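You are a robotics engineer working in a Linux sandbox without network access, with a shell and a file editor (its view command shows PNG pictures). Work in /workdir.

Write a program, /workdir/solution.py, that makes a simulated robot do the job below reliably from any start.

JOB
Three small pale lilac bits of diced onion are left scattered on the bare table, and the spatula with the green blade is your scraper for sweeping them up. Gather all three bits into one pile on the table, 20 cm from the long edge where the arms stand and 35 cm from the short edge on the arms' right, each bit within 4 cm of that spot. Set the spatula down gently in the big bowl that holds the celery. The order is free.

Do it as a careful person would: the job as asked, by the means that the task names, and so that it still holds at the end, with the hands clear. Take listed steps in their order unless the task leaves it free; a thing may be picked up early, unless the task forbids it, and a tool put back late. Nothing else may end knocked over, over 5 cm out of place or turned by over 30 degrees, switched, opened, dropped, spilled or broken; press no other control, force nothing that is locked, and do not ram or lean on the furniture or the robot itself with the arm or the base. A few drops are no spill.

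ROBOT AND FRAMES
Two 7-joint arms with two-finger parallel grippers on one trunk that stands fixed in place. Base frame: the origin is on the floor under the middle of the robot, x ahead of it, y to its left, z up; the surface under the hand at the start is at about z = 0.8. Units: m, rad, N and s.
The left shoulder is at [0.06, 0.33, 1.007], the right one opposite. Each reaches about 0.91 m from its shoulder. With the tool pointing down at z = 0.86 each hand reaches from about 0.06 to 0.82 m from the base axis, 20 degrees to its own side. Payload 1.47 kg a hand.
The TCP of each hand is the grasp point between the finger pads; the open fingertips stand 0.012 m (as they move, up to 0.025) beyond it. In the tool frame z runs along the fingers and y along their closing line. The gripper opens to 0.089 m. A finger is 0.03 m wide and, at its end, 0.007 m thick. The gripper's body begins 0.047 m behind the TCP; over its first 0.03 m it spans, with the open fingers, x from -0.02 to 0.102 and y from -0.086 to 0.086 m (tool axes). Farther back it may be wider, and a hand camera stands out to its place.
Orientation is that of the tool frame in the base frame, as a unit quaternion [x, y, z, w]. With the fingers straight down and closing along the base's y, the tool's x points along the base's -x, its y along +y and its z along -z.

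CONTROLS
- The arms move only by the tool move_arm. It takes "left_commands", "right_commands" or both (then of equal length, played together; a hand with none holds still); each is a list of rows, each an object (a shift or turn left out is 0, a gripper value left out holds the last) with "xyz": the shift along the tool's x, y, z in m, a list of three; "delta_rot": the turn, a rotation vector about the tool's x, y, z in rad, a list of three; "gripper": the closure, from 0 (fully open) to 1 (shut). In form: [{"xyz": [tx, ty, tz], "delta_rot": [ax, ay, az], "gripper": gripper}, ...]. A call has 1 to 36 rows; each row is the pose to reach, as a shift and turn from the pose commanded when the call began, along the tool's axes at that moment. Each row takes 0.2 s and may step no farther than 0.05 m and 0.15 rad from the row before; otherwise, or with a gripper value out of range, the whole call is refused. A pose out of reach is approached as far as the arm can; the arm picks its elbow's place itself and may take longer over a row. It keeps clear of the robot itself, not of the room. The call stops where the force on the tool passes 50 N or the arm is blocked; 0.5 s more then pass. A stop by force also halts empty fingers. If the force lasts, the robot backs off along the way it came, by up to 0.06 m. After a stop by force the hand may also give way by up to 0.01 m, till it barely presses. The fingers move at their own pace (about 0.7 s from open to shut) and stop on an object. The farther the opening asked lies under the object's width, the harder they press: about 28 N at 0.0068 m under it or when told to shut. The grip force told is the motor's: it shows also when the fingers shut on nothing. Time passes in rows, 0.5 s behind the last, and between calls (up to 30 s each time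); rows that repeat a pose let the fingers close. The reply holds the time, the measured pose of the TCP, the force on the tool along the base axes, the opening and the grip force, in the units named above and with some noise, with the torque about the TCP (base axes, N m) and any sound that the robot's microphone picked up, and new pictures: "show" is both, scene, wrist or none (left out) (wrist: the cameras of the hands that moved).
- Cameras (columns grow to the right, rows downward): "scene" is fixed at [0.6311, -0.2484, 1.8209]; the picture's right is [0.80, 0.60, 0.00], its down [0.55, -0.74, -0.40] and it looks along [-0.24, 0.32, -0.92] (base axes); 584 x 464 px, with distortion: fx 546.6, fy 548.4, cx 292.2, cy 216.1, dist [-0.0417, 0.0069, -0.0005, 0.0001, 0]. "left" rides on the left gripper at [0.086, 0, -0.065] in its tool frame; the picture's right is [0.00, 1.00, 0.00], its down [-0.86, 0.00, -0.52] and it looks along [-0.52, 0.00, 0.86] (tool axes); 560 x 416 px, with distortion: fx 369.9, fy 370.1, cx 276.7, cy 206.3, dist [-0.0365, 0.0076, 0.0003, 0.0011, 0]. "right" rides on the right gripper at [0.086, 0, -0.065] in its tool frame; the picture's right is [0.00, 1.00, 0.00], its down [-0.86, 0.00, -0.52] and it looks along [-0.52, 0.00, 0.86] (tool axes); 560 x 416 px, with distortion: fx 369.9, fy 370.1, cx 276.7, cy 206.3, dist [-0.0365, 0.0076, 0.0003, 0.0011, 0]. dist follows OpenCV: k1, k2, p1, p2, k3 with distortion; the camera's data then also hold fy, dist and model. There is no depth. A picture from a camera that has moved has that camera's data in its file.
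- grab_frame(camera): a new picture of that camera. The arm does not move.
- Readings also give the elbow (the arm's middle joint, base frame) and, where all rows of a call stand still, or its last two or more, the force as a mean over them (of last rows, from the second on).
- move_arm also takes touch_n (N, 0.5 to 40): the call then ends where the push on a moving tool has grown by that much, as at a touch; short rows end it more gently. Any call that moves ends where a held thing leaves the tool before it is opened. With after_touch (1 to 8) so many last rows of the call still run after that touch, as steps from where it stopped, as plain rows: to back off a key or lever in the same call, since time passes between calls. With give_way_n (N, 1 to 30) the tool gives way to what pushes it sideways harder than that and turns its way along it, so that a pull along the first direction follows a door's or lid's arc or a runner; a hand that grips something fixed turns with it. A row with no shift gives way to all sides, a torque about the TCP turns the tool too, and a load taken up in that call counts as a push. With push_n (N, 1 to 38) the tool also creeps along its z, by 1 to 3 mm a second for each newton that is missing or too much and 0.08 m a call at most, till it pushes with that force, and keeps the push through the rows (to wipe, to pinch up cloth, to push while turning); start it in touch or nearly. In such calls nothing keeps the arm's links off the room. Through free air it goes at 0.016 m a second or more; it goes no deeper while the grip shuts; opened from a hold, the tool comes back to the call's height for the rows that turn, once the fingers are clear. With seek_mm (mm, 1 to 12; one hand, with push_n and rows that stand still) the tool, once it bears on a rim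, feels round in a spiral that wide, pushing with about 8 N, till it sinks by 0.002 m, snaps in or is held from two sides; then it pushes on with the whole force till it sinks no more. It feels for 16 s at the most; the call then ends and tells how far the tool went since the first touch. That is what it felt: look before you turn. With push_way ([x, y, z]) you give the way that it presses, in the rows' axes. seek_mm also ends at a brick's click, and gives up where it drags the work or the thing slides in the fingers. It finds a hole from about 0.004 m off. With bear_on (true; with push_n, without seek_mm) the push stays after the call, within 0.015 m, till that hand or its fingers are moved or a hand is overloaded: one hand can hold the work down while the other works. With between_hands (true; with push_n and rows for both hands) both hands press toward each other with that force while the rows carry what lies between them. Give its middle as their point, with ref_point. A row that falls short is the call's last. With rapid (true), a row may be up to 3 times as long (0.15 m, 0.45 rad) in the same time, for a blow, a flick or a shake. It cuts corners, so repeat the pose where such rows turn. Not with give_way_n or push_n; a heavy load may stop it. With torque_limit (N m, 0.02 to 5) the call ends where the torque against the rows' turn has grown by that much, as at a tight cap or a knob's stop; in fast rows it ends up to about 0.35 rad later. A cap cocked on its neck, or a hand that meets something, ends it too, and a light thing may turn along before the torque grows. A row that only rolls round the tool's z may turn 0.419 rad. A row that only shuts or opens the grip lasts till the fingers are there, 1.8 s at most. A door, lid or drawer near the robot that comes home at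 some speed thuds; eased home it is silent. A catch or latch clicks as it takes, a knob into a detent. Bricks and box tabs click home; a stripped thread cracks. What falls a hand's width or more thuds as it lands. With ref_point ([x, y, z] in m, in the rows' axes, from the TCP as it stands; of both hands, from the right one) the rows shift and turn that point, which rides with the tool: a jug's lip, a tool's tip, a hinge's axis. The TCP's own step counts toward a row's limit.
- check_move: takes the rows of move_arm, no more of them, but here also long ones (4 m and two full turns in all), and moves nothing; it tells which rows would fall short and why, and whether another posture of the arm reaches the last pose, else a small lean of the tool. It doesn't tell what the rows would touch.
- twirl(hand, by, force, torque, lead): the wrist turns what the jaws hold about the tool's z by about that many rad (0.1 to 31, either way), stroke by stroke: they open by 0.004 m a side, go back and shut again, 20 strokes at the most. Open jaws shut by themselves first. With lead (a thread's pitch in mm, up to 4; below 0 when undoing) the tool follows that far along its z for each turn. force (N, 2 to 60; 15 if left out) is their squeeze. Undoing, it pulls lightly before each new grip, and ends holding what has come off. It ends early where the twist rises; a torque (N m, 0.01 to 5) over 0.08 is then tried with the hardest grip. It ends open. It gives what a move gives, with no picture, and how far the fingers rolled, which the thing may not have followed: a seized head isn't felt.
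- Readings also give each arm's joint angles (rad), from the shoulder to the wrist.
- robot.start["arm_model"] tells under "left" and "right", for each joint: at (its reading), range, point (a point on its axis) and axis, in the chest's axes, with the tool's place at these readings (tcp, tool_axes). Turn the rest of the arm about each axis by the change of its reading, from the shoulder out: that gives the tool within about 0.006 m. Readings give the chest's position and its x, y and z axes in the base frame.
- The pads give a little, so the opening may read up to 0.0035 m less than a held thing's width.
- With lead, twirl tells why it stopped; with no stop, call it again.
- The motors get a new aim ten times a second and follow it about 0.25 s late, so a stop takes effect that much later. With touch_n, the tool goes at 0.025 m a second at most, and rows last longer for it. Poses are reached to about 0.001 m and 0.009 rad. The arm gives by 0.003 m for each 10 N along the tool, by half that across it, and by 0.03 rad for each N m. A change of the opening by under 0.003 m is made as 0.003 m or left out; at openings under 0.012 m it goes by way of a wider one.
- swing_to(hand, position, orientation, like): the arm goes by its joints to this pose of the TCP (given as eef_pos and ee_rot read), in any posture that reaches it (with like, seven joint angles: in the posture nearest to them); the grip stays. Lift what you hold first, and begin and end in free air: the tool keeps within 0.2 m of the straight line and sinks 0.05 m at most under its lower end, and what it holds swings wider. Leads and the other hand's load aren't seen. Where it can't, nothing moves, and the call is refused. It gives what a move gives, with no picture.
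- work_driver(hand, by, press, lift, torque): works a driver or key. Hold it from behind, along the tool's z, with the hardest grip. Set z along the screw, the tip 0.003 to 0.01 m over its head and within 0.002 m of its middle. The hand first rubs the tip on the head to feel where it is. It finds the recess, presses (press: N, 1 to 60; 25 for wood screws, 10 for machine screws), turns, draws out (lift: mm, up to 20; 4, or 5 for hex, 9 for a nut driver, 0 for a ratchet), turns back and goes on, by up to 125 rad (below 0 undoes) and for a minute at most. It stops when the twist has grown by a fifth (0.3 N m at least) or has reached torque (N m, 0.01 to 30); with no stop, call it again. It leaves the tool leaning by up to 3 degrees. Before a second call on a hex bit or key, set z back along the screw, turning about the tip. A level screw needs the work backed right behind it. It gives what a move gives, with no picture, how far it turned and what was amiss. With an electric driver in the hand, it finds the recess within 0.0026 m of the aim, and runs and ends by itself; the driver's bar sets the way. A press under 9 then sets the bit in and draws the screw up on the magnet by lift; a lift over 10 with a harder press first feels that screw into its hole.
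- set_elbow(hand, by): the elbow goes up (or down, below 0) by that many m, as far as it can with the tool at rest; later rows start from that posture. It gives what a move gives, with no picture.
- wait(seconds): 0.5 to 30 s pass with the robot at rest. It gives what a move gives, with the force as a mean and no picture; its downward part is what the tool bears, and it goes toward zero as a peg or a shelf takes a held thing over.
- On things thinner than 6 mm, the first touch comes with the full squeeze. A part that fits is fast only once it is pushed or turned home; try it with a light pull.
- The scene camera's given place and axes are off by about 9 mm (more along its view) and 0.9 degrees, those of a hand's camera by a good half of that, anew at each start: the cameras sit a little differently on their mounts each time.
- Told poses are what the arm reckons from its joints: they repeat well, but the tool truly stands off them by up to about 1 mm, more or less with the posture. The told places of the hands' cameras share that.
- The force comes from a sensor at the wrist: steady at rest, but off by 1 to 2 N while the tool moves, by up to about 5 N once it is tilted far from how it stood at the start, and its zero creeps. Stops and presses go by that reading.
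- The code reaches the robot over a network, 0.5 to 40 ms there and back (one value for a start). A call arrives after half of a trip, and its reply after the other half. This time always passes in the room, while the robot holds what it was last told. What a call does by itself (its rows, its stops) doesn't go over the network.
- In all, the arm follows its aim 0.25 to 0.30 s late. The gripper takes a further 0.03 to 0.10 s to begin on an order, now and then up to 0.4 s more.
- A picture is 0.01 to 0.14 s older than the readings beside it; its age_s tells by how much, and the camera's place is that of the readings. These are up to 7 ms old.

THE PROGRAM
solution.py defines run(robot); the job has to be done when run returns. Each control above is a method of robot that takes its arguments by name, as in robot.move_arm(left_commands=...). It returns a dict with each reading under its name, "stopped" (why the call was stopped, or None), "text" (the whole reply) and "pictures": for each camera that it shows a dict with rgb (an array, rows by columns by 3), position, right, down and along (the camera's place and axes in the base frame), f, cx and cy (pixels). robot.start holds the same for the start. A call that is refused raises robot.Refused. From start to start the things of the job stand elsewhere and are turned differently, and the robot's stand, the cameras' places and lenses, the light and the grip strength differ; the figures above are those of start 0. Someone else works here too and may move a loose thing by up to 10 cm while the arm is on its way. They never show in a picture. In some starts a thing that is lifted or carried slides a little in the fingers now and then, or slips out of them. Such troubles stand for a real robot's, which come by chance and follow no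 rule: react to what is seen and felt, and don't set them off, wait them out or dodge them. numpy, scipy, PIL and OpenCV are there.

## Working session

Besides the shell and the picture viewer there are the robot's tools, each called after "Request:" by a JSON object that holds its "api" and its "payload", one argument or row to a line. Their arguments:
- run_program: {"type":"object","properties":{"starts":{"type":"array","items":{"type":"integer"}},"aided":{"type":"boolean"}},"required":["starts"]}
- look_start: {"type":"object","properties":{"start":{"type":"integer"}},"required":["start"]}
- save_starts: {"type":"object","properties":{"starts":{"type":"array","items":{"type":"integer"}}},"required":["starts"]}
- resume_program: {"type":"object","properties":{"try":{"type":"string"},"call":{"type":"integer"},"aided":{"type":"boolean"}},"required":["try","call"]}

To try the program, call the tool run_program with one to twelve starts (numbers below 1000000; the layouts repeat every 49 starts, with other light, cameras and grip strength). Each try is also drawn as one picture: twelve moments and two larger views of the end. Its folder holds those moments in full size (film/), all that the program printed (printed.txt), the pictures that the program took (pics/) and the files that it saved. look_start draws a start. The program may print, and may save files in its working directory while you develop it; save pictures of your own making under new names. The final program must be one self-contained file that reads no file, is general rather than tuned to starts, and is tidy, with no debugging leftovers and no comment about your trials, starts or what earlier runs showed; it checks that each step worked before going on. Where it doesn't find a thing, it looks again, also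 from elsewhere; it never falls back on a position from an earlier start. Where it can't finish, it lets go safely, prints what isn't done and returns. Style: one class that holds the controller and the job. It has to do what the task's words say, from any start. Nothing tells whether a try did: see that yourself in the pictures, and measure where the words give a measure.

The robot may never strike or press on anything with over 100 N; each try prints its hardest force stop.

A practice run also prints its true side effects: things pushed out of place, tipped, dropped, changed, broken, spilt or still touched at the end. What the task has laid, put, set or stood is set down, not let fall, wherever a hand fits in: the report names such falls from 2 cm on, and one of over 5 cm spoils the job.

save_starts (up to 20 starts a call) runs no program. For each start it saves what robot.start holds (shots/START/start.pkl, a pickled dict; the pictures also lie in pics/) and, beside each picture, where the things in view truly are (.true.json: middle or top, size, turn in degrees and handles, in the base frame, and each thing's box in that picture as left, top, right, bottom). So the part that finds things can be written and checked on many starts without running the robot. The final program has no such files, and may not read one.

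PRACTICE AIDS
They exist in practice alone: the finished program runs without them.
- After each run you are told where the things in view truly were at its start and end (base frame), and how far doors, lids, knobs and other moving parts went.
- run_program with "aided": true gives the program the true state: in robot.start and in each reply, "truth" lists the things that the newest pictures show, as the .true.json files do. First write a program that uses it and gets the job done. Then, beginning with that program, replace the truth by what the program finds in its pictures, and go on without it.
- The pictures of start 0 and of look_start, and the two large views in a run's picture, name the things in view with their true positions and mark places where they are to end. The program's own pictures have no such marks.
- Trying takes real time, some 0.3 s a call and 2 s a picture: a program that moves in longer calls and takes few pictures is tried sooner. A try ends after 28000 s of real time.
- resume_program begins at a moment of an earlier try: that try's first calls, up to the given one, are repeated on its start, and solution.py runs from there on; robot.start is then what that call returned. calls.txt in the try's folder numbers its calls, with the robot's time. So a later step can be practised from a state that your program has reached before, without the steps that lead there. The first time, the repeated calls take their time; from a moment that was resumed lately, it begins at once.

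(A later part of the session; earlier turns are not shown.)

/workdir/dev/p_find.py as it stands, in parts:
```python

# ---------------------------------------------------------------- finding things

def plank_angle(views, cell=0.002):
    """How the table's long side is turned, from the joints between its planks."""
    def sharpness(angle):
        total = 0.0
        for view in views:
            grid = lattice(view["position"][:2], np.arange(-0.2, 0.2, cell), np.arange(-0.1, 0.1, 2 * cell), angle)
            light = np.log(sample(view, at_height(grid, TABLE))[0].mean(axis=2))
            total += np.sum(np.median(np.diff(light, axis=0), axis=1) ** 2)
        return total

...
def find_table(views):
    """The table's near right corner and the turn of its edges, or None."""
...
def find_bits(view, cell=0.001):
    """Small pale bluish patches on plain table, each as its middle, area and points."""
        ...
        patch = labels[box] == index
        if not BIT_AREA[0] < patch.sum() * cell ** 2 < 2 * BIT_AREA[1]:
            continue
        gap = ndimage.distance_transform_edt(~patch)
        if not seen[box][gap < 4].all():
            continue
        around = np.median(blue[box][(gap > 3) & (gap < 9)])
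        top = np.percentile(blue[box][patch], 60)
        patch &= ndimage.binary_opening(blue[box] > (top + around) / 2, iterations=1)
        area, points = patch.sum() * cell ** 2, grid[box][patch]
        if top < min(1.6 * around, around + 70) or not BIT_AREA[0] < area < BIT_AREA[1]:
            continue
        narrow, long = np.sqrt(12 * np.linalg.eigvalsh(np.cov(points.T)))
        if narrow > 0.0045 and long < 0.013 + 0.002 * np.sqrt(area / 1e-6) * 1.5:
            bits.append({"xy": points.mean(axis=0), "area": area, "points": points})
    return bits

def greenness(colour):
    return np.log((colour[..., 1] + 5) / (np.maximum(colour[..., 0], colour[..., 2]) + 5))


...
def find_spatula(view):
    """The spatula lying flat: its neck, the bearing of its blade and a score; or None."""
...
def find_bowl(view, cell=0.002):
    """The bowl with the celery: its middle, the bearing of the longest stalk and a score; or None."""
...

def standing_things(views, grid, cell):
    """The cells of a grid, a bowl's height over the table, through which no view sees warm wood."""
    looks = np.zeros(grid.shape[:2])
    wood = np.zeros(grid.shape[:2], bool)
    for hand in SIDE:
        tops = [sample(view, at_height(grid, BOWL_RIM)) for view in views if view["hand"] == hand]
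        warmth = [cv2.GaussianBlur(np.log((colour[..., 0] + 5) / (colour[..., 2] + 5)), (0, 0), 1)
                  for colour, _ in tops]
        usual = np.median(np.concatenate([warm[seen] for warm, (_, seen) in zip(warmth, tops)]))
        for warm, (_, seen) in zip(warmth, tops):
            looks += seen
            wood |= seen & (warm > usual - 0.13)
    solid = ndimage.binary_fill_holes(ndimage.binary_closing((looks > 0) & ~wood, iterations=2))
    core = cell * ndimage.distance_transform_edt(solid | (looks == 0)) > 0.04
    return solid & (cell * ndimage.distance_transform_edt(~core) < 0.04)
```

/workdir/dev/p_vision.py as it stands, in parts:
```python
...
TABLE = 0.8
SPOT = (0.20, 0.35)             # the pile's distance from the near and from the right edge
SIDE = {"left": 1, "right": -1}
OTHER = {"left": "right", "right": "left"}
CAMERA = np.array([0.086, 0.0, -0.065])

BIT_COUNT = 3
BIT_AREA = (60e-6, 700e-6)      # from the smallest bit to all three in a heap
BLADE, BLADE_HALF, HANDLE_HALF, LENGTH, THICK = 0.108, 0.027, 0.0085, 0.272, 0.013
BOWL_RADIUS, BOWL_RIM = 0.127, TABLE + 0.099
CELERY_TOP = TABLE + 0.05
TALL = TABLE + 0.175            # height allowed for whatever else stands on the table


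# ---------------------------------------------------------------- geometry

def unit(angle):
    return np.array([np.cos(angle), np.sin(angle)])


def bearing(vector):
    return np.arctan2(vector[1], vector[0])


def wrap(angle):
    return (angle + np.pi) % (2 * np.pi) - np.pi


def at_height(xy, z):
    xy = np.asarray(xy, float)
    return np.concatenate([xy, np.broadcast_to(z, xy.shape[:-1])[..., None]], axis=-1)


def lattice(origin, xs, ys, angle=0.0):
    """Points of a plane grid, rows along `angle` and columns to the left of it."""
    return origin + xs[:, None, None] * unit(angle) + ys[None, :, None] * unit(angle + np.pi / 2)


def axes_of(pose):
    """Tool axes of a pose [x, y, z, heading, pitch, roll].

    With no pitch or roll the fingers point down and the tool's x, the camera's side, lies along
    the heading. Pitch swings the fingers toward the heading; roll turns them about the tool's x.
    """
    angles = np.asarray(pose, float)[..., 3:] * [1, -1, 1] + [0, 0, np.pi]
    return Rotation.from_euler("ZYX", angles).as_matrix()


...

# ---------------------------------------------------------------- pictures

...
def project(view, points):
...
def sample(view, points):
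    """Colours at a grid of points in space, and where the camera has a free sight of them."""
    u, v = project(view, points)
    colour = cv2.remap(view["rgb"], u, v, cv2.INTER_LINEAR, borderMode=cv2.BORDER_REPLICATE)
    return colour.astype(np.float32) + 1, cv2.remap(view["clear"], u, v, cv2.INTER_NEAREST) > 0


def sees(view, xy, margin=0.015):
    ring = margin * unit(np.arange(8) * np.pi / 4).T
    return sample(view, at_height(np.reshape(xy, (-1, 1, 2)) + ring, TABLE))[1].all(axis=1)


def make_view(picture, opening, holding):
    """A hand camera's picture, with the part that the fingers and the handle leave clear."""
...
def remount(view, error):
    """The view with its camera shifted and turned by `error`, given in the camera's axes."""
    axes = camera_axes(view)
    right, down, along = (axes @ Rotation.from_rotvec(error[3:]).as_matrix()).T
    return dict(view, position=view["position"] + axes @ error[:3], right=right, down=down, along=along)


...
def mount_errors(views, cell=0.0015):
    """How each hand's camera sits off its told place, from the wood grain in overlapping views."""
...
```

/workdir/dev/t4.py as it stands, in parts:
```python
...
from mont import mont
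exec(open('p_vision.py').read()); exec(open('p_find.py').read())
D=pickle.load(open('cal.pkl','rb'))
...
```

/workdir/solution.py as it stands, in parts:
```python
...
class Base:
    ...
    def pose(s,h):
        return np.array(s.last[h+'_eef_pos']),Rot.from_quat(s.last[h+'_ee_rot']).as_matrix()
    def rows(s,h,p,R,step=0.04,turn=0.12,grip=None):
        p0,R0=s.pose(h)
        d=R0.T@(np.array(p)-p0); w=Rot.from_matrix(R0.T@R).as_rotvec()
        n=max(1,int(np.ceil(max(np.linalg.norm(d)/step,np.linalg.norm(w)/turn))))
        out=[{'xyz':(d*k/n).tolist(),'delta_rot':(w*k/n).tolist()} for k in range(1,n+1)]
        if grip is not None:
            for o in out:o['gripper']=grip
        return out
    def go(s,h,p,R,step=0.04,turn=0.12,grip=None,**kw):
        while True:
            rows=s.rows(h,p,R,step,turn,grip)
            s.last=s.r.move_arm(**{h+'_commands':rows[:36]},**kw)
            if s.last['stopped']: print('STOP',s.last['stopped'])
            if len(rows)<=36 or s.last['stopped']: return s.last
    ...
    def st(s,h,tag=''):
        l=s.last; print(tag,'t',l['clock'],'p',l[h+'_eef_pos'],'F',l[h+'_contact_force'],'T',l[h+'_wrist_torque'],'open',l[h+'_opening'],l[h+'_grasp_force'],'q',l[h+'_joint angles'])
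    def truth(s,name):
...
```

View /workdir/dev/v.png

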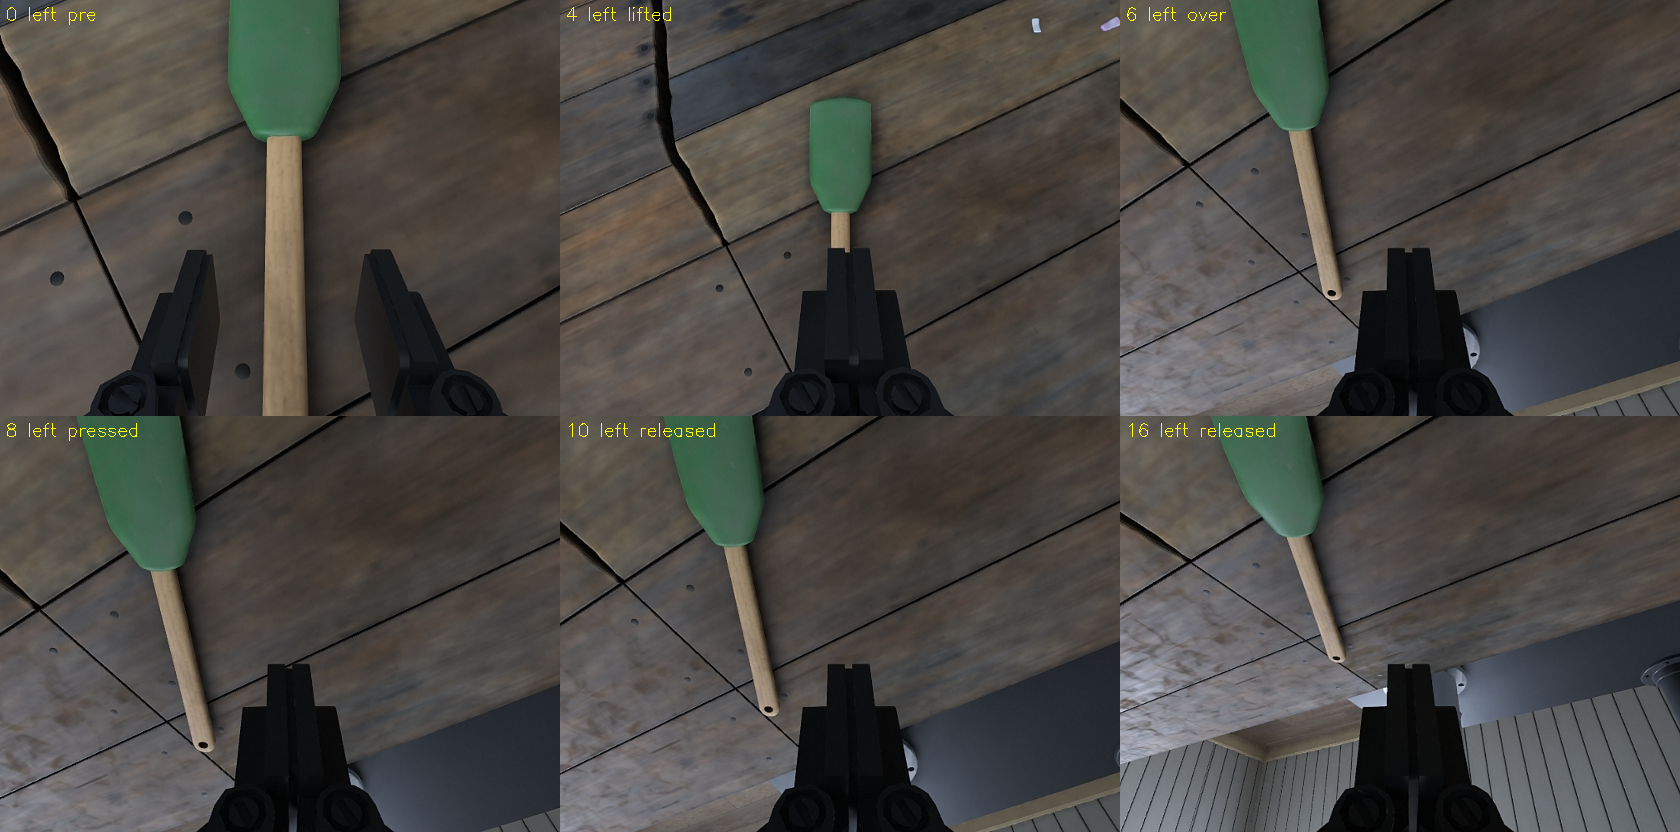

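```bash
cd /workdir/dev && python3 - <<'EOF'
s=open('p_vision.py').read()
old=s[s.index('def unit(angle)'):s.index('def lattice')]
new='''def unit(angle):
    return np.stack([np.cos(angle), np.sin(angle)], axis=-1)


def bearing(vector):
    return np.arctan2(vector[..., 1], vector[..., 0])


def length(vector):
    return np.linalg.norm(vector, axis=-1)


def wrap(angle):
    return (angle + np.pi) % (2 * np.pi) - np.pi


def at_height(xy, z):
    xy = np.asarray(xy, float)
    return np.concatenate([xy, np.broadcast_to(z, xy.shape[:-1])[..., None]], axis=-1)


def combinations_of(*choices):
    """Every combination of the choices, as one flat array for each of them."""
    return [part.ravel() for part in np.meshgrid(*choices, indexing="ij")]


'''
s=s.replace(old,new)
old=s[s.index('    angles = np.asarray(pose, float)[..., 3:]'):s.index('# ---------------------------------------------------------------- pictures')]
new='''    angles = pose[..., -3:] * [1, -1, 1] + [0, 0, np.pi]
    return Rotation.from_euler("ZYX", angles.reshape(-1, 3)).as_matrix().reshape(angles.shape + (3,))


def pose_with(point, place, heading, pitch=0.0, roll=0.0):
    """The pose that brings `point`, given in the tool frame, to `place`."""
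    angles = np.stack(np.broadcast_arrays(heading, pitch, roll), axis=-1).astype(float)
    position = place - (axes_of(angles) @ np.asarray(point, float)[..., None])[..., 0]
    return np.concatenate(np.broadcast_arrays(position, angles), axis=-1)


def raised(pose, height):
    return pose + [0, 0, height, 0, 0, 0]


def segment_distance(points, start, end):
    line = end - start
    share = np.clip(np.sum((points - start) * line, axis=-1) / np.sum(line * line, axis=-1), 0, 1)
    return length(points - start - share[..., None] * line)


def to_polar(hand, pose):
    """A pose about the shoulder: the wrist's radius, azimuth, height and twist, then pitch and roll."""
    wrist = pose[..., :3] - WRIST * axes_of(pose)[..., 2] - SHOULDER[hand]
    azimuth = bearing(wrist)
    return np.stack([length(wrist[..., :2]), azimuth, wrist[..., 2], wrap(pose[..., 3] - azimuth),
                     pose[..., 4], pose[..., 5]], axis=-1)


def from_polar(hand, polar):
    radius, azimuth, height, twist, pitch, roll = np.moveaxis(polar, -1, 0)
    wrist = SHOULDER[hand] + at_height(radius[..., None] * unit(azimuth), height)
    return pose_with([0, 0, -WRIST], wrist, azimuth + twist, pitch, roll)


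def spare_reach(hand, pose):
    """About how far, in m, a pose lies inside what the arm can do."""
    fingers = axes_of(pose)[..., 2]
    wrist = pose[..., :3] - WRIST * fingers - SHOULDER[hand]
    stretch = np.hypot(length(np.cross(wrist, fingers)) - WRIST_OFFSET, np.sum(wrist * fingers, axis=-1))
    twist = wrap(pose[..., 3] - bearing(wrist))
    return np.min([STRETCH[1] - stretch, stretch - STRETCH[0], 0.1 * (TWIST - np.abs(twist))], axis=0)


def in_rows(path, step=0.035, turn=0.13):
    """A path, given as a function of 0 to 1, cut into poses that are one row apart."""
    fine = path(np.linspace(0, 1, 25)[:, None])
    turns = Rotation.from_matrix(axes_of(fine))
    largest = max(length(np.diff(fine[:, :3], axis=0)).max() / step,
                  (turns[:-1].inv() * turns[1:]).magnitude().max() / turn)
    return path(np.linspace(0, 1, int(24 * largest) + 2)[1:, None])


def straight(start, end, step=0.035):
    change = np.r_[end[:3] - start[:3], wrap(end[3:] - start[3:])]
    return in_rows(lambda share: start + share * change, step)


'''
s=s.replace(old,new)
s=s.replace("unit(np.arange(8) * np.pi / 4).T","unit(np.arange(8) * np.pi / 4)")
s=s.replace('''CAMERA = np.array([0.086, 0.0, -0.065])
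''','''
CAMERA = np.array([0.086, 0.0, -0.065])
SHOULDER = {hand: np.array([0.06, 0.33 * side, 1.007]) for hand, side in SIDE.items()}
WRIST, WRIST_OFFSET, STRETCH, TWIST = 0.247, 0.076, (0.2, 0.645), 2.95
FINGERTIP, HALF_OPEN = 0.0235, 0.5
POSTS = [((0.06, 0.33), 0.065), ((0.06, -0.33), 0.065), ((0.0, 0.0), 0.045)]
HAND_SPHERES = np.array([[0, 0.022, 0.004, 0.02], [0, -0.022, 0.004, 0.02], [0, 0.035, -0.03, 0.025],
                         [0, -0.035, -0.03, 0.025], [0, 0.045, -0.065, 0.03], [0, -0.045, -0.065, 0.03],
                         [0.08, 0, -0.075, 0.036], [0, 0, -0.11, 0.05], [0, 0, -0.17, 0.055],
                         [0, 0, -0.24, 0.06], [0, 0, -0.3, 0.06]])
SURVEY = {"left": [(0.42, 0.14), (0.66, 0.16), (0.56, 0.42), (0.30, 0.36)],
          "right": [(0.30, -0.06), (0.44, -0.2), (0.64, -0.08), (0.58, -0.36), (0.44, -0.46), (0.28, -0.38)]}
''')
open('p_vision.py','w').write(s)

s=open('p_find.py').read()
s=s[:s.index('def standing_things')]
s+='''def on_table(table, xy):
    """How far points lie inside the table's near and right edges."""
    corner, angle = table
    return np.minimum((xy - corner) @ unit(angle), (xy - corner) @ unit(angle + np.pi / 2))


def standing_things(views, table):
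    """The cells of the map, at the height of the bowl's rim, through which no view sees warm wood."""
    looks = np.zeros(MAP.shape[:2])
    wood = np.zeros(MAP.shape[:2], bool)
    for hand in SIDE:
        tops = []
        for view in (view for view in views if view["hand"] == hand):
            colour, seen = sample(view, at_height(MAP, BOWL_RIM))
            eye = view["position"]
            beyond = eye[:2] + (MAP - eye[:2]) * (eye[2] - TABLE) / (eye[2] - BOWL_RIM)
            warmth = cv2.GaussianBlur(np.log((colour[..., 0] + 5) / (colour[..., 2] + 5)), (0, 0), 1)
            tops.append((warmth, seen & (on_table(table, beyond) > 0)))
        usual = np.median(np.concatenate([warmth[seen] for warmth, seen in tops]))
        for warmth, seen in tops:
            looks += seen
            wood |= seen & (warmth > usual - 0.13)
    solid = ndimage.binary_fill_holes(ndimage.binary_closing((looks > 0) & ~wood, iterations=2))
    core = solid & (MAP_CELL * ndimage.distance_transform_edt(solid | (looks == 0)) > 0.04)
    return solid & ndimage.binary_dilation(core, iterations=round(0.055 / MAP_CELL))


def neck_in_hand(view, pose):
    """Where along the tool's x the blade seems to begin, seen between the fingers; or None."""
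    xs = np.arange(-0.06, 0.03, 0.0005)
    points = at_height(lattice(np.zeros(2), xs, np.linspace(-0.003, 0.003, 5)), FINGERTIP - THICK)
    points = pose[:3] + points @ axes_of(pose).T
    inside = project(view, points)[1].max(axis=1) < len(view["rgb"]) - 2
    green = np.median(greenness(sample(view, points)[0]), axis=1)[inside] > 0.03
    votes = np.cumsum(np.where(green, 1, -1))
    return xs[inside][votes.argmax()] if votes.max() > 3 else None
'''
s=s.replace('''# ---------------------------------------------------------------- finding things
''','''# ---------------------------------------------------------------- finding things

MAP_CELL = 0.004
MAP = lattice(np.zeros(2), np.arange(0, 1.1, MAP_CELL), np.arange(-0.8, 0.8, MAP_CELL))

''')
open('p_find.py','w').write(s)
EOF
cat > p_job.py <<'EOF'


# ---------------------------------------------------------------- the job

class Trouble(Exception):
    """A step did not work. The job goes on from a new look at the whole table."""


class OnionSweep:
    """Drives the two arms through the job."""

    def __init__(self, robot):
        self.robot = robot
        self.state = robot.start
        self.mount = None           # how each hand's camera sits off its told place
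        self.table = None
        self.spot = None
        self.bowl = None
        self.room = np.ones(MAP.shape[:2])      # distance from the other things on the table
        self.bits = []
        self.onion = None           # the area of all bits together
        self.spatula = None         # where it lies on the table
        self.holder = None          # the hand that holds it
        self.tip = None             # the blade's tip in the holder's tool frame
        self.neck = None            # where the holder's camera last saw the blade begin
        self.stowed = False

    # ------------------------------------------------------------ moving

    def pose(self, hand):
        heading, pitch, roll = Rotation.from_quat(self.state[hand + "_ee_rot"]).as_euler("ZYX")
        return np.array([*self.state[hand + "_eef_pos"], heading, -pitch, wrap(roll - np.pi)])

    def polar(self, hand):
        """The hand's polar pose, with its twist counted the way the last joint is wound."""
        polar = to_polar(hand, self.pose(hand))
        joint = SIDE[hand] * self.state[hand + "_joint angles"][6]
        polar[3] = joint + wrap(polar[3] - joint)
        return polar

    def rows(self, hand, poses):
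        now = self.pose(hand)
        shifts = (poses[:, :3] - now[:3]) @ axes_of(now)
        turns = Rotation.from_matrix(axes_of(now).T @ axes_of(poses)).as_rotvec()
        return {hand + "_commands": [{"xyz": shift.tolist(), "delta_rot": turn.tolist()}
                                     for shift, turn in zip(shifts, turns)]}

    def follow(self, hand, poses, rows=22, **guard):
        """Go through the poses. Returns whether a touch ended the move."""
        for part in np.array_split(poses, -(-len(poses) // rows)):
            self.state = self.robot.move_arm(**self.rows(hand, part), **guard)
            if self.holder and self.state[self.holder + "_opening"] < HANDLE_HALF:
                self.holder = None
                raise Trouble("the spatula slipped out of the fingers")
            stopped = self.state["stopped"]
            if stopped and guard and "force" in stopped:
                return True
            if stopped or length(self.pose(hand)[:3] - part[-1, :3]) > 0.012:
                raise Trouble(f"the {hand} hand did not get there: {stopped or 'out of reach'}")
        return False

    def go(self, hand, pose, step=0.035, **guard):
        return self.follow(hand, straight(self.pose(hand), pose, step), **guard)

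    def lower(self, hand, height, force):
        """Feel the way down, to `height` at most. Returns whether something was touched."""
        pose = self.pose(hand)
        return self.go(hand, raised(pose, height - pose[2]), step=0.0012, rows=36, touch_n=force)

    def grip(self, hand, closure):
        self.state = self.robot.move_arm(**{hand + "_commands": [{"gripper": closure}]})

    def park(self, hand):
        place = np.array([0.2, 0.65 * SIDE[hand], 1.15, -0.5 * SIDE[hand], 0.3, 0])
        if length(self.pose(hand)[:3] - place[:3]) > 0.02 and self.choose(hand, place[None, None]) is None:
            raise Trouble(f"the {hand} hand cannot get out of the way")

    # ------------------------------------------------------------ keeping clear

    def spheres(self, hand, poses):
        """The middles and radii of spheres that stand for the hand and what it holds."""
        spheres = HAND_SPHERES
        if hand == self.holder:
            along, aside = np.array([(0.005, 1), (0.005, -1), (0.05, 1), (0.05, -1), (0.09, 1), (0.09, -1),
                                     (0.18, 0), (0.225, 0), (LENGTH, 0)]).T
            spheres = np.vstack([spheres, np.column_stack([
                self.tip[0] + along, BLADE_HALF * aside, 0 * along + self.tip[2], HANDLE_HALF * (aside == 0)])])
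        return poses[..., None, :3] + spheres[:, :3] @ np.swapaxes(axes_of(poses), -1, -2), spheres[:, 3]

    def gap(self, points, bowl=True):
        """How far points are from the robot's posts and from what stands on the table."""
        xy, z = points[..., :2], points[..., 2]
        cell = np.clip(np.round((xy - MAP[0, 0]) / MAP_CELL).astype(int), 0, np.array(self.room.shape) - 1)
        gaps = [np.hypot(self.room[cell[..., 0], cell[..., 1]], np.maximum(z - TALL, 0))]
        gaps += [np.hypot(np.maximum(length(xy - post) - radius, 0), np.maximum(z - 1.15, 0))
                 for post, radius in POSTS]
        if self.bowl:
            beside = length(xy - self.bowl["xy"]) - BOWL_RADIUS + 0.25 * np.maximum(BOWL_RIM - z, 0)
            gaps.append(np.hypot(np.maximum(beside, 0 if bowl else -1), np.maximum(z - BOWL_RIM, 0)))
        return np.min(gaps, axis=0)

    def clearance(self, hand, poses):
        middles, radii = self.spheres(hand, poses)
        return (self.gap(middles) - radii).min(axis=-1)

    def headroom(self, hand, poses):
        middles, radii = self.spheres(hand, poses)
        return (middles[..., 2] - radii - TABLE).min(axis=-1)

    def route(self, hand, goal):
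        """Poses that lead up as far as needed, round the shoulder and down to the goal; or None."""
        now = self.pose(hand)
        ends = np.array([self.polar(hand), to_polar(hand, goal)])
        clear = min(0.03, self.clearance(hand, np.array([now, goal])).min() - 0.001)
        for level in ends[:, 2].min() + np.arange(0, 0.3, 0.015):
            start, end = ends + np.maximum(level - ends[:, 2:3], 0) * [0, 0, 1, 0, 0, 0]
            for bend in (0, 0.5, 1):
                inward = bend * (0.45 - (start[0] + end[0]) / 2) * np.array([1, 0, 0, 0, 0, 0])
                across = in_rows(lambda share: from_polar(
                    hand, start + share * (end - start) + np.sin(np.pi * share) * inward))
                poses = np.vstack([straight(now, from_polar(hand, start)), across,
                                   straight(across[-1], goal)])
                if (self.clearance(hand, poses).min() > clear and spare_reach(hand, across).min() > -0.015
                        and self.headroom(hand, across).min() > 0.018):
                    return poses
        return None

    def in_reach(self, hand, poses):
        some = poses[np.unique(np.linspace(0, len(poses) - 1, 30).round().astype(int))]
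        return "fall short" not in self.robot.check_move(**self.rows(hand, some))["text"]

    def choose(self, hand, plans, cost=0.0, go=True):
        """Of several series of poses, find the cheapest that the arm can do, and go to its first pose."""
        spare = spare_reach(hand, plans).min(axis=1)
        twist = to_polar(hand, plans[:, 0])[:, 3]
        cost = cost + 0.15 * np.abs(twist - self.polar(hand)[3]) + 15 * np.maximum(0.04 - spare, 0)
        cost = np.where(spare > 0, cost, np.inf)
        for _ in range(min(len(plans), 16)):
            best = cost.argmin()
            if np.isinf(cost[best]):
                break
            route = self.route(hand, plans[best, 0])
            if route is not None and self.in_reach(hand, np.vstack([route, plans[best, 1:]])):
                if go:
                    self.follow(hand, route)
                return best
            cost = cost + 0.3 * (np.abs(twist - twist[best]) < 0.15)
            cost[best] = np.inf
        return None

    # ------------------------------------------------------------ looking

    def look(self, hand):
        picture = self.robot.grab_frame(camera=hand)["pictures"][hand]
        view = dict(make_view(picture, self.state[hand + "_opening"], hand == self.holder), hand=hand)
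        if hand == self.holder:
            self.check_grip(view)
        return remount(view, self.mount[hand]) if self.mount else view

    def in_sight(self, eye, xy):
        """Whether nothing stands between the eye and a place on the table."""
        place = at_height(xy, TABLE)[..., None, :]
        line = place + np.linspace(0.05, 0.7, 9)[:, None] * (eye[..., None, :] - place)
        return self.gap(line).min(axis=-1) > 0.012

    def look_at(self, hand, xy, heading=None):
        """A close picture of a place on the table, taken past the handle and the fingers."""
        turn, pitch, aside, height = combinations_of(
            np.radians(np.arange(0, 360, 15)), np.radians([20, 35, 50]), [-0.42, 0.42], [0.22, 0.25, 0.28, 0.33])
        angles = np.column_stack([turn, pitch, 0 * turn])
        rays = np.einsum("nij,nj->ni", axes_of(angles), np.column_stack([0 * turn - 0.45, aside, 0 * turn + 0.89]))
        eyes = at_height(xy, TABLE) + rays * (height / rays[:, 2])[:, None]
        poses = pose_with(CAMERA, eyes, turn, pitch)
        cost = 2 * height + np.abs(pitch - 0.6) + length(poses[:, :2] - self.pose(hand)[:2])
        if heading is not None:
            cost += 0.3 * np.abs(wrap(turn - heading))
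        fits = (self.clearance(hand, poses) > 0.025) & (self.headroom(hand, poses) > 0.022) & self.in_sight(eyes, xy)
        if self.choose(hand, poses[:, None], np.where(fits, cost, np.inf)) is None:
            raise Trouble("no way to look at a place on the table")
        return self.look(hand)

    def note_bits(self, view):
        """Let a picture replace what was known of the part of the table that it shows."""
        def shown(bit, margin):
            return sees(view, bit["xy"], margin)[0] and self.in_sight(view["position"], bit["xy"])

        def on_spatula(bit):
            if self.holder or not self.spatula:
                return False
            ends = self.spatula["neck"] + np.outer([0.03, BLADE - 0.025], unit(self.spatula["angle"]))
            return segment_distance(bit["xy"], *ends) < BLADE_HALF

        found = [bit for bit in find_bits(view)
                 if on_table(self.table, bit["xy"]) > 0 and shown(bit, 0.005) and not on_spatula(bit)
                 and min(length(bit["xy"] - shoulder[:2]) for shoulder in SHOULDER.values()) < 0.8]
        self.bits = found + [bit for bit in self.bits if not shown(bit, 0.025)
                             and all(length(new["points"] - bit["xy"]).min() > 0.008 for new in found)]

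    def all_bits_seen(self):
        area = sum(bit["area"] for bit in self.bits)
        return len(self.bits) >= BIT_COUNT or (self.onion is not None and area > 0.86 * self.onion)

    def strays(self):
        """The bits that are not yet in the pile, the nearest first."""
        return sorted((bit for bit in self.bits if length(bit["points"] - self.spot).max() > 0.031),
                      key=lambda bit: length(bit["xy"] - self.spot))

    def survey(self):
        """Look the table over with both hands, and again from elsewhere while something is missing."""
        views = []
        for shift in ((0, 0, 0), (0.03, 0.1, -0.06), (-0.04, -0.1, 0.05)):
            for hand in ("right", "left"):
                self.park(OTHER[hand])
                self.grip(hand, 0.0)
                for xy in SURVEY[hand]:
                    pose = pose_with(CAMERA, at_height(xy, 1.25) + shift, -SIDE[hand] * np.pi / 2, 0.49)
                    if self.choose(hand, pose[None, None]) is not None:
                        views.append(self.look(hand))
            if self.mount is None:
                first = [dict(make_view(self.robot.start["pictures"][hand], 0.089, False), hand=hand) for hand in SIDE]
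                self.mount = mount_errors(first + views)
                views = [remount(view, self.mount[view["hand"]]) for view in views]
            self.take_stock(views)
            if self.table and self.bowl and self.all_bits_seen() and (self.spatula or self.stowed):
                return
        for name, thing in (("table's edges", self.table), ("bowl", self.bowl), ("onion", self.bits),
                            ("spatula", self.spatula or self.stowed)):
            if not thing:
                raise Trouble(f"the {name} could not be found")

    def take_stock(self, views):
        def best(finds):
            return max(filter(None, finds), key=lambda find: find["score"], default=None)

        self.table = self.table or find_table(views)
        self.bowl = best(find_bowl(view) for view in views) or self.bowl
        if not self.table or not self.bowl:
            return
        corner, angle = self.table
        self.spot = corner + SPOT[0] * unit(angle) + SPOT[1] * unit(angle + np.pi / 2)
        others = standing_things(views, self.table) & (length(MAP - self.bowl["xy"]) > BOWL_RADIUS + 0.07)
        if others.any():
            self.room = MAP_CELL * ndimage.distance_transform_edt(~others)
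        self.spatula = best(self.lying_spatula(view) for view in views)
        self.bits = []
        for view in views:
            self.note_bits(view)
        if self.onion is None and len(self.bits) == BIT_COUNT:
            self.onion = sum(bit["area"] for bit in self.bits)
        dbg(self, "stock", views)

    def lying_spatula(self, view):
        found = find_spatula(view)
        return found if found and length(found["neck"] - self.bowl["xy"]) > BOWL_RADIUS else None

    # ------------------------------------------------------------ the spatula

    def over_spatula(self, hand):
        """Go over the handle. Returns the grasp and its distance from the tip, or None."""
        reach, skew = combinations_of([0.135, 0.145, 0.16, 0.18, 0.2], np.radians([0, -7, 7, -14, 14, -21, 21]))
        neck, angle = self.spatula["neck"], self.spatula["angle"]
        places = neck + (BLADE - reach)[:, None] * unit(angle)
        grasps = pose_with([0, 0, FINGERTIP], at_height(places, TABLE), angle + np.pi + skew)
        cost = 10 * np.abs(reach - 0.14) + 8 * np.abs(skew)
        for bit in self.bits:
            cost += 2 * (length(places - bit["xy"]) < 0.05)
        cost[self.clearance(hand, grasps) < 0.004] = np.inf
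        best = self.choose(hand, np.stack([raised(grasps, 0.085), grasps], axis=1), cost)
        return None if best is None else (grasps[best], reach[best])

    def pick(self, hand):
        """Take the spatula by its handle, close to the blade. Returns False if it is out of reach."""
        self.park(OTHER[hand])
        self.grip(hand, HALF_OPEN)
        for looks in range(5):
            before = self.spatula
            plan = self.over_spatula(hand)
            if plan is None:
                return False
            self.spatula = self.lying_spatula(self.look(hand))
            dbg(self, "hover", hand, plan)
            if not self.spatula:
                raise Trouble("the spatula is no longer where it was")
            if (length(self.spatula["neck"] - before["neck"]) < 0.004
                    and abs(wrap(self.spatula["angle"] - before["angle"])) < 0.06):
                break
        else:
            raise Trouble("the spatula does not lie still")
        grasp, reach = plan
        self.go(hand, raised(grasp, 0.022))
        if not self.lower(hand, grasp[2] - 0.006, 4) or self.pose(hand)[2] > grasp[2] + 0.004:
            raise Trouble("the fingers did not come down beside the handle")
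        self.go(hand, raised(self.pose(hand), 0.002))
        self.grip(hand, 1.0)
        opening, height = self.state[hand + "_opening"], self.pose(hand)[2]
        if abs(opening - 2 * HANDLE_HALF) > 0.004:
            self.grip(hand, HALF_OPEN)
            raise Trouble("the fingers did not close on the handle")
        self.holder, self.spatula, self.neck = hand, None, BLADE - reach
        self.tip = np.array([-reach, 0, height - TABLE - 0.004])
        self.go(hand, raised(self.pose(hand), 0.03))
        self.look(hand)
        return True

    def check_grip(self, view):
        """Follow the spatula if it has slid a little along the fingers."""
        neck = neck_in_hand(view, self.pose(self.holder))
        dbg(self, "neck", neck)

    def release(self, hand, lift):
        self.holder = None
        self.grip(hand, 0.72)
        self.grip(hand, HALF_OPEN)
        self.go(hand, raised(self.pose(hand), lift), step=0.015)

    def lay_down(self):
        """Lay the spatula on free table where either hand can take it up."""
        hand = self.holder
        x, y, heading = combinations_of(np.arange(0.26, 0.6, 0.03), np.arange(-0.21, 0.3, 0.03),
                                        np.radians(np.arange(0, 360, 20)))
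        places = np.column_stack([x, y])
        poses = pose_with([0, 0, FINGERTIP], at_height(places, TABLE), heading)
        tips, ends = (places + (self.tip[0] + along) * unit(heading) for along in (0, LENGTH))
        room = np.min([segment_distance(xy, tips, ends) - 0.05 for xy in [self.spot] + [bit["xy"] for bit in self.bits]]
                      + [on_table(self.table, tips) - 0.03, on_table(self.table, ends) - 0.03,
                         self.clearance(hand, poses) - 0.02], axis=0)
        cost = (length(places - self.pose(hand)[:2]) + 20 * np.maximum(0.04 - room, 0)
                + 3 * (spare_reach(OTHER[hand], raised(poses, 0.085)) < 0.03))
        best = self.choose(hand, np.stack([raised(poses, 0.06), poses], axis=1), np.where(room > 0, cost, np.inf))
        if best is None:
            raise Trouble("there is no room to lay the spatula down")
        for _ in range(4):
            if not self.lower(hand, poses[best, 2] - 0.004, 4) or self.pose(hand)[2] < poses[best, 2] + 0.006:
                break
        self.spatula = {"neck": tips[best] + BLADE * unit(heading[best]), "angle": heading[best] + np.pi}
        self.release(hand, 0.06)

    # ------------------------------------------------------------ sweeping

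    def strokes(self, bit):
        """Ways to sweep a bit toward the spot: their poses, their costs and where they leave it."""
        hand, way = self.holder, self.spot - bit["xy"]
        veer, push, skew, slope, behind = combinations_of(
            np.radians([0, -30, 30, -60, 60, -90, 90]), [0, 1], np.radians([0, -15, 15, -30, 30]),
            np.radians([40, 48, 55, 62, 69]), [0.008, 0.014, 0.022])
        ahead = unit(bearing(way) + veer)
        travel = np.where(veer == 0, length(way) - 0.003, min(0.09, length(way)))
        starts = bit["xy"] - ahead * (((bit["xy"] - bit["points"]) @ ahead.T).max(axis=0) + behind)[:, None]
        goals = bit["xy"] + ahead * travel[:, None]
        ends = goals - ahead * (0.003 + 0.4 * np.sqrt(bit["area"]))
        track = starts[:, None] + np.linspace(0, 1, 7)[:, None] * (ends - starts)[:, None]
        heading = bearing(ahead) + np.pi * push + skew
        poses = pose_with(self.tip, at_height(track, TABLE), heading[:, None], slope[:, None])
        plans = np.concatenate([raised(poses[:, :1], 0.025), poses, raised(poses[:, -1:], 0.025)], axis=1)
        clear = self.clearance(hand, plans).min(axis=1)
        cost = (3 * (veer != 0) + np.abs(veer) + 0.5 * push + 4 * np.abs(skew) + 2 * np.abs(slope - 0.96)
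                + 40 * (0.022 - behind) + 30 * np.maximum(0.03 - clear, 0))
        edge = (BLADE_HALF * unit(heading + np.pi / 2))
        for other in self.bits:
            if other is not bit:
                cost += 2 * (segment_distance(other["xy"], starts - edge, starts + edge) < 0.015)
        fits = (clear > 0.006) & (on_table(self.table, starts) > -0.002) & (on_table(self.table, goals) > 0.02)
        return plans, np.where(fits, cost, np.inf), goals

    def sweep(self, bit):
        """One stroke with a look before and after it. Returns False if the holder cannot make one."""
        hand = self.holder
        plans, cost, goals = self.strokes(bit)
        best = self.choose(hand, plans, cost, go=False)
        if best is None:
            return False
        self.note_bits(self.look_at(hand, bit["xy"], plans[best, 0, 3]))
        near = [new for new in self.strays() if length(new["xy"] - bit["xy"]) < 0.02]
        if not near:
            return True
        bit = min(near, key=lambda new: length(new["xy"] - bit["xy"]))
        plans, cost, goals = self.strokes(bit)
        best = self.choose(hand, plans, cost)
        if best is None:
            return False
        start, end = plans[best, 1], plans[best, -2]
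        touched = self.lower(hand, start[2] - 0.012, 1.5)
        error = self.pose(hand)[2] - start[2]
        dbg(self, "stroke", bit, plans[best], cost[best], touched, error)
        if not touched or abs(error) > 0.01:
            raise Trouble("the blade did not meet the table where it should")
        self.bits = [other for other in self.bits if other is not bit]
        if self.go(hand, raised(end, error), step=0.005, rows=20, touch_n=8):
            self.go(hand, raised(self.pose(hand), 0.025))
            raise Trouble("the blade caught on something")
        dbg(self, "end", raised(end, error))
        back = raised(end + 0.012 * (start - end) / length((start - end)[:3]), error + 0.002)
        self.follow(hand, np.array([back, raised(back, 0.01), raised(back, 0.025)]))
        self.note_bits(self.look_at(hand, goals[best]))
        dbg(self, "bits")
        return True

    # ------------------------------------------------------------ the bowl

    def over_bowl(self):
        """Go over the place where the blade would lie across the celery and the handle on the rim."""
        hand, middle = self.holder, self.bowl["xy"]
        heading, roll, steeper, past = combinations_of(
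            np.radians(np.arange(0, 360, 7.5)), np.radians(np.arange(-42, 43, 7)), np.radians([0, 3, 6]), [0.06, 0.07])
        rest = CELERY_TOP + 0.003 + BLADE_HALF * np.abs(np.sin(roll))
        slope = np.arctan2(BOWL_RIM + THICK / 2 - rest, BOWL_RADIUS) + steeper
        tips = at_height(middle - past[:, None] * unit(heading), rest - past * np.tan(slope))
        poses = pose_with(self.tip, tips, heading, slope, roll)
        middles, radii = self.spheres(OTHER[hand], poses)
        crossing = np.abs(np.sin(heading - self.bowl["stalk"]))
        cost = 2 * np.abs(roll) + 6 * steeper + 2 * (1 - crossing) + 10 * (0.07 - past)
        fits = (crossing > 0.5) & ((self.gap(middles, bowl=False) - radii).min(axis=1) > 0.004)
        plans = np.stack([raised(poses, BOWL_RIM + 0.02 - tips[:, 2].min()), poses], axis=1)
        return plans, np.where(fits, cost, np.inf)

    def stow(self):
        """Lay the spatula in the bowl. Returns False if the holder cannot reach it."""
        hand = self.holder
        plans, cost = self.over_bowl()
        best = self.choose(hand, plans, cost)
        if best is None:
            return False
        pose = plans[best, 1]
        dbg(self, "bowl", pose, cost[best])
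        self.look(hand)
        self.go(hand, raised(pose, 0.03), step=0.012)
        touched = self.lower(hand, pose[2] - 0.02, 1.5)
        dbg(self, "rest", touched, self.pose(hand)[2] - pose[2])
        if not touched:
            raise Trouble("the spatula met nothing in the bowl")
        self.release(hand, 0.08)
        self.stowed = True
        self.look(hand)
        return True

    # ------------------------------------------------------------ the whole job

    def work(self):
        self.survey()
        hand = "left"
        for _ in range(24):
            if self.stowed:
                return
            if not self.holder and not (self.pick(hand) or self.pick(OTHER[hand])):
                raise Trouble("neither hand can reach the spatula")
            if not (any(self.sweep(bit) for bit in self.strays()) if self.strays() else self.stow()):
                hand = OTHER[self.holder]
                self.lay_down()
            elif not self.all_bits_seen():
                raise Trouble("a bit is not where it should be")

    def run(self):
        for _ in range(5):
            try:
                if self.holder:
                    self.lay_down()
                self.work()
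                break
            except (Trouble, self.robot.Refused) as trouble:
                print("Starting over:", trouble)
                dbg(self, "trouble")
        for hand in SIDE:
            self.park(hand)
        dbg(self, "done")


def run(robot):
    OnionSweep(robot).run()
EOF
cat > p_dbg.py <<'EOF'


import pickle
_shots = []
_look = OnionSweep.look
def _look2(self, hand):
    try:
        v = _look(self, hand)
    except Trouble:
        raise
    _shots.append((str(self.state['clock']), hand, v, {'pose': self.pose(hand), 'holder': self.holder, 'truth': self.state.get('truth')}))
    return v
OnionSweep.look = _look2
_reach = OnionSweep.in_reach
def _reach2(self, hand, poses):
    some = poses[np.unique(np.linspace(0, len(poses) - 1, 30).round().astype(int))]
    t = self.robot.check_move(**self.rows(hand, some))["text"]
    if "fall short" in t:
        print('  reject', hand, np.round(to_polar(hand, poses[-1]), 2).tolist(), t[-200:].replace('\n', ' '))
    return "fall short" not in t
OnionSweep.in_reach = _reach2
def R(a, n=3):
    return np.round(np.array(a, float), n).tolist()
def dbg(self, what, *a):
    t = 't%.0f' % self.state['clock']
    bits = [(R(b['xy']), round(b['area'] * 1e6)) for b in self.bits]
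    if what == 'stock':
        print(t, 'stock corner', R(self.table[0]), R(self.table[1]), 'bowl', R(self.bowl['xy']), 'spat', self.spatula and (R(self.spatula['neck']), round(np.degrees(self.spatula['angle'])), R(self.spatula['score'], 2)), bits)
    elif what == 'hover':
        print(t, 'hover', a[0], a[1][1], self.spatula and (R(self.spatula['neck']), round(np.degrees(self.spatula['angle'])), R(self.spatula['score'], 2)))
    elif what == 'neck':
        print(t, 'neck', a[0] and R(a[0], 4), 'tip', R(self.tip, 4), 'open', self.state[self.holder + '_opening'])
    elif what == 'stroke':
        bit, plan, cost, touched, error = a
        d = plan[-2, :2] - plan[1, :2]
        print(t, 'stroke', self.holder, R(bit['xy']), 'len %.2f rel %d slope %d cost %.1f' % (length(d), np.degrees(wrap(plan[0, 3] - bearing(d))), np.degrees(plan[0, 4]), cost), touched, 'err %.4f' % error)
    elif what == 'end':
        p = self.pose(self.holder)
        print(t, 'end', R(p[:3] - a[0][:3], 4), R(wrap(p[3:] - a[0][3:]), 4), self.state[self.holder + '_contact_force'])
    elif what == 'bits':
        print(t, 'bits', bits)
    elif what == 'bowl':
        print(t, 'bowl', R(np.degrees(a[0][3:]), 0), R(a[1], 2))
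    elif what in ('done', 'trouble'):
        pickle.dump(_shots, open('shots.pkl', 'wb'))
        print(t, what, len(_shots), bits if what == 'done' else self.state['text'][:0])
    else:
        print(t, what, *a)
EOF
cat > mk.sh <<'EOF'
cd /workdir/dev && cat p_vision.py p_find.py p_job.py p_dbg.py > ../solution.py && python3 -c "exec(open('../solution.py').read())"
EOF
sh mk.sh
```

```text
(no output)
```

Request:
{"api": "run_program", "payload": {
  "starts": [0]
}}

```text
start 0: the program ran to its end; ended at 181 s after 116 calls; force stops 0; side effects: none; picture: runs/013_start0/film.png
truly, at the start (base frame, m): silicone spatula middle [0.278, 0.121, 0.806], turned 173.0 degrees; onion piece middle [0.447, 0.069, 0.801], turned -105.0 degrees; plank table top [0.72, 0.46, 0.8], turned -90.0 degrees; onion piece middle [0.306, -0.307, 0.801], turned 81.0 degrees; onion piece middle [0.597, -0.152, 0.802], turned -179.0 degrees; enamel bowl middle [0.721, 0.155, 0.849], turned -90.0 degrees
truly, at the end (base frame, m): silicone spatula middle [0.771, 0.152, 0.87], turned -178.0 degrees; onion piece middle [0.343, -0.106, 0.801], turned -118.0 degrees; plank table top [0.72, 0.46, 0.8], turned -90.0 degrees; onion piece middle [0.337, -0.099, 0.801], turned 99.0 degrees; onion piece middle [0.359, -0.105, 0.802], turned -130.0 degrees; enamel bowl middle [0.721, 0.155, 0.849], turned -90.0 degrees
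t39 stock corner [0.164, -0.456] -0.0 bowl [0.722, 0.155] spat ([0.252, 0.125], 173, 1.82) [([0.447, 0.07], 115), ([0.306, -0.306], 142), ([0.597, -0.15], 192)]
t50 hover left 0.145 ([0.253, 0.124], 174, 1.5)
t58 neck -0.04 tip [-0.145, 0.0, 0.022] open 0.0165
t62 neck -0.0405 tip [-0.145, 0.0, 0.022] open 0.0165
t70 stroke left [0.447, 0.069] len 0.21 rel 0 slope 55 cost 0.0 True err -0.0014
t80 end [0.0001, -0.0002, -0.0009] [-0.0014, 0.0006, -0.0015] [0.4, -0.7, -1.3]
t83 neck -0.043 tip [-0.145, 0.0, 0.022] open 0.0165
t83 bits [([0.364, -0.106], 103), ([0.597, -0.15], 182), ([0.306, -0.306], 142)]
t86 neck -0.043 tip [-0.145, 0.0, 0.022] open 0.0165
t94 stroke left [0.307, -0.306] len 0.23 rel -180 slope 55 cost 0.5 True err -0.0027
t105 end [0.0004, -0.0005, 0.0001] [0.0009, 0.0039, -0.0011] [-0.3, -2.7, 3.0]
t108 neck -0.043 tip [-0.145, 0.0, 0.022] open 0.0165
t108 bits [([0.36, -0.1], 242), ([0.597, -0.15], 182)]
t111 neck -0.042 tip [-0.145, 0.0, 0.022] open 0.0165
t119 stroke left [0.597, -0.151] len 0.11 rel -180 slope 69 cost 5.7 True err -0.0023
t125 end [-0.0002, -0.0004, 0.0] [0.0021, 0.0022, -0.0022] [0.3, -0.5, -0.5]
t128 neck -0.042 tip [-0.145, 0.0, 0.022] open 0.0165
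t128 bits [([0.36, -0.101], 235), ([0.559, -0.066], 186)]
t132 neck -0.04 tip [-0.145, 0.0, 0.022] open 0.0165
t140 stroke left [0.559, -0.067] len 0.22 rel -180 slope 55 cost 0.5 True err -0.0033
t151 end [-0.0007, -0.0005, 0.0003] [0.003, 0.0034, 0.0015] [1.6, 1.0, 3.4]
t155 neck -0.0405 tip [-0.145, 0.0, 0.022] open 0.0165
t155 bits [([0.349, -0.103], 434)]
t161 bowl [0.0, 22.0, 0.0] 0.0
t161 neck -0.041 tip [-0.145, 0.0, 0.022] open 0.0165
t170 rest True -0.002288696102610288
t181 done 22 [([0.349, -0.103], 434)]
```

View /workdir/runs/013_start0/film.png

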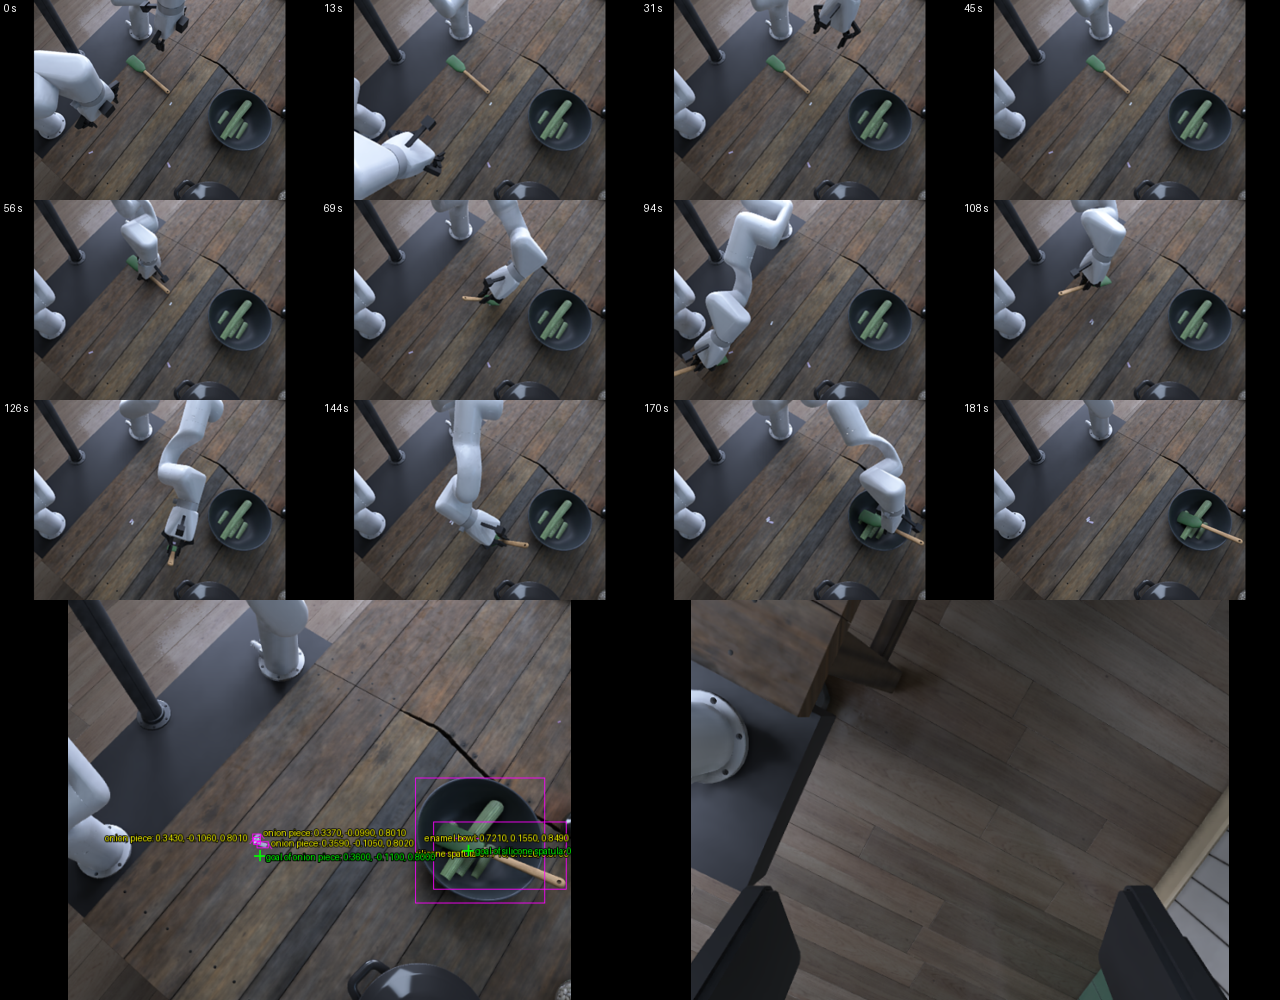

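```bash
cd /workdir/runs/013_start0 && ls . film && ls pics | head -5 && head -c 900 calls.txt; python3 -c "
import scipy,cv2,numpy;print(scipy.__version__,cv2.__version__,numpy.__version__)"; nproc
```

```text
.:
calls.txt
film
film.png
pics
printed.txt
shots.pkl
solution.py

film:
00_0s.png
01_13s.png
02_31s.png
03_45s.png
04_56s.png
05_69s.png
06_94s.png
07_108s.png
08_126s.png
09_144s.png
10_170s.png
11_181s.png
000_left.json
000_left.png
000_right.json
000_right.png
000_scene.json
1 0.1 s check_move
2 3.0 s move_arm
3 5.8 s move_arm
4 6.8 s move_arm
5 6.8 s check_move
6 10.4 s move_arm
7 10.5 s grab_frame
8 10.5 s check_move
9 12.9 s move_arm
10 12.9 s grab_frame
11 13.0 s check_move
12 15.7 s move_arm
13 15.7 s grab_frame
14 15.8 s check_move
15 18.6 s move_arm
16 18.6 s grab_frame
17 18.6 s check_move
18 20.8 s move_arm
19 20.9 s grab_frame
20 20.9 s check_move
21 23.1 s move_arm
22 23.1 s grab_frame
23 23.2 s check_move
24 25.9 s move_arm
25 26.7 s move_arm
26 26.8 s check_move
27 31.2 s move_arm
28 31.2 s grab_frame
29 31.2 s check_move
30 33.8 s move_arm
31 33.8 s grab_frame
32 33.9 s check_move
33 36.6 s move_arm
34 36.7 s grab_frame
35 36.7 s check_move
36 39.3 s move_arm
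37 39.3 s grab_frame
38 45.4 s move_arm
39 45.4 s check_move
40 49.6 s move_arm
41 49.6 s grab_frame
42 50.7 s move_arm
43 55.4 s move_arm
44 56.2 s move_arm
45 57.4 s move_arm
46 58.2 s m1.16.1 4.12.0 2.3.5
2
```

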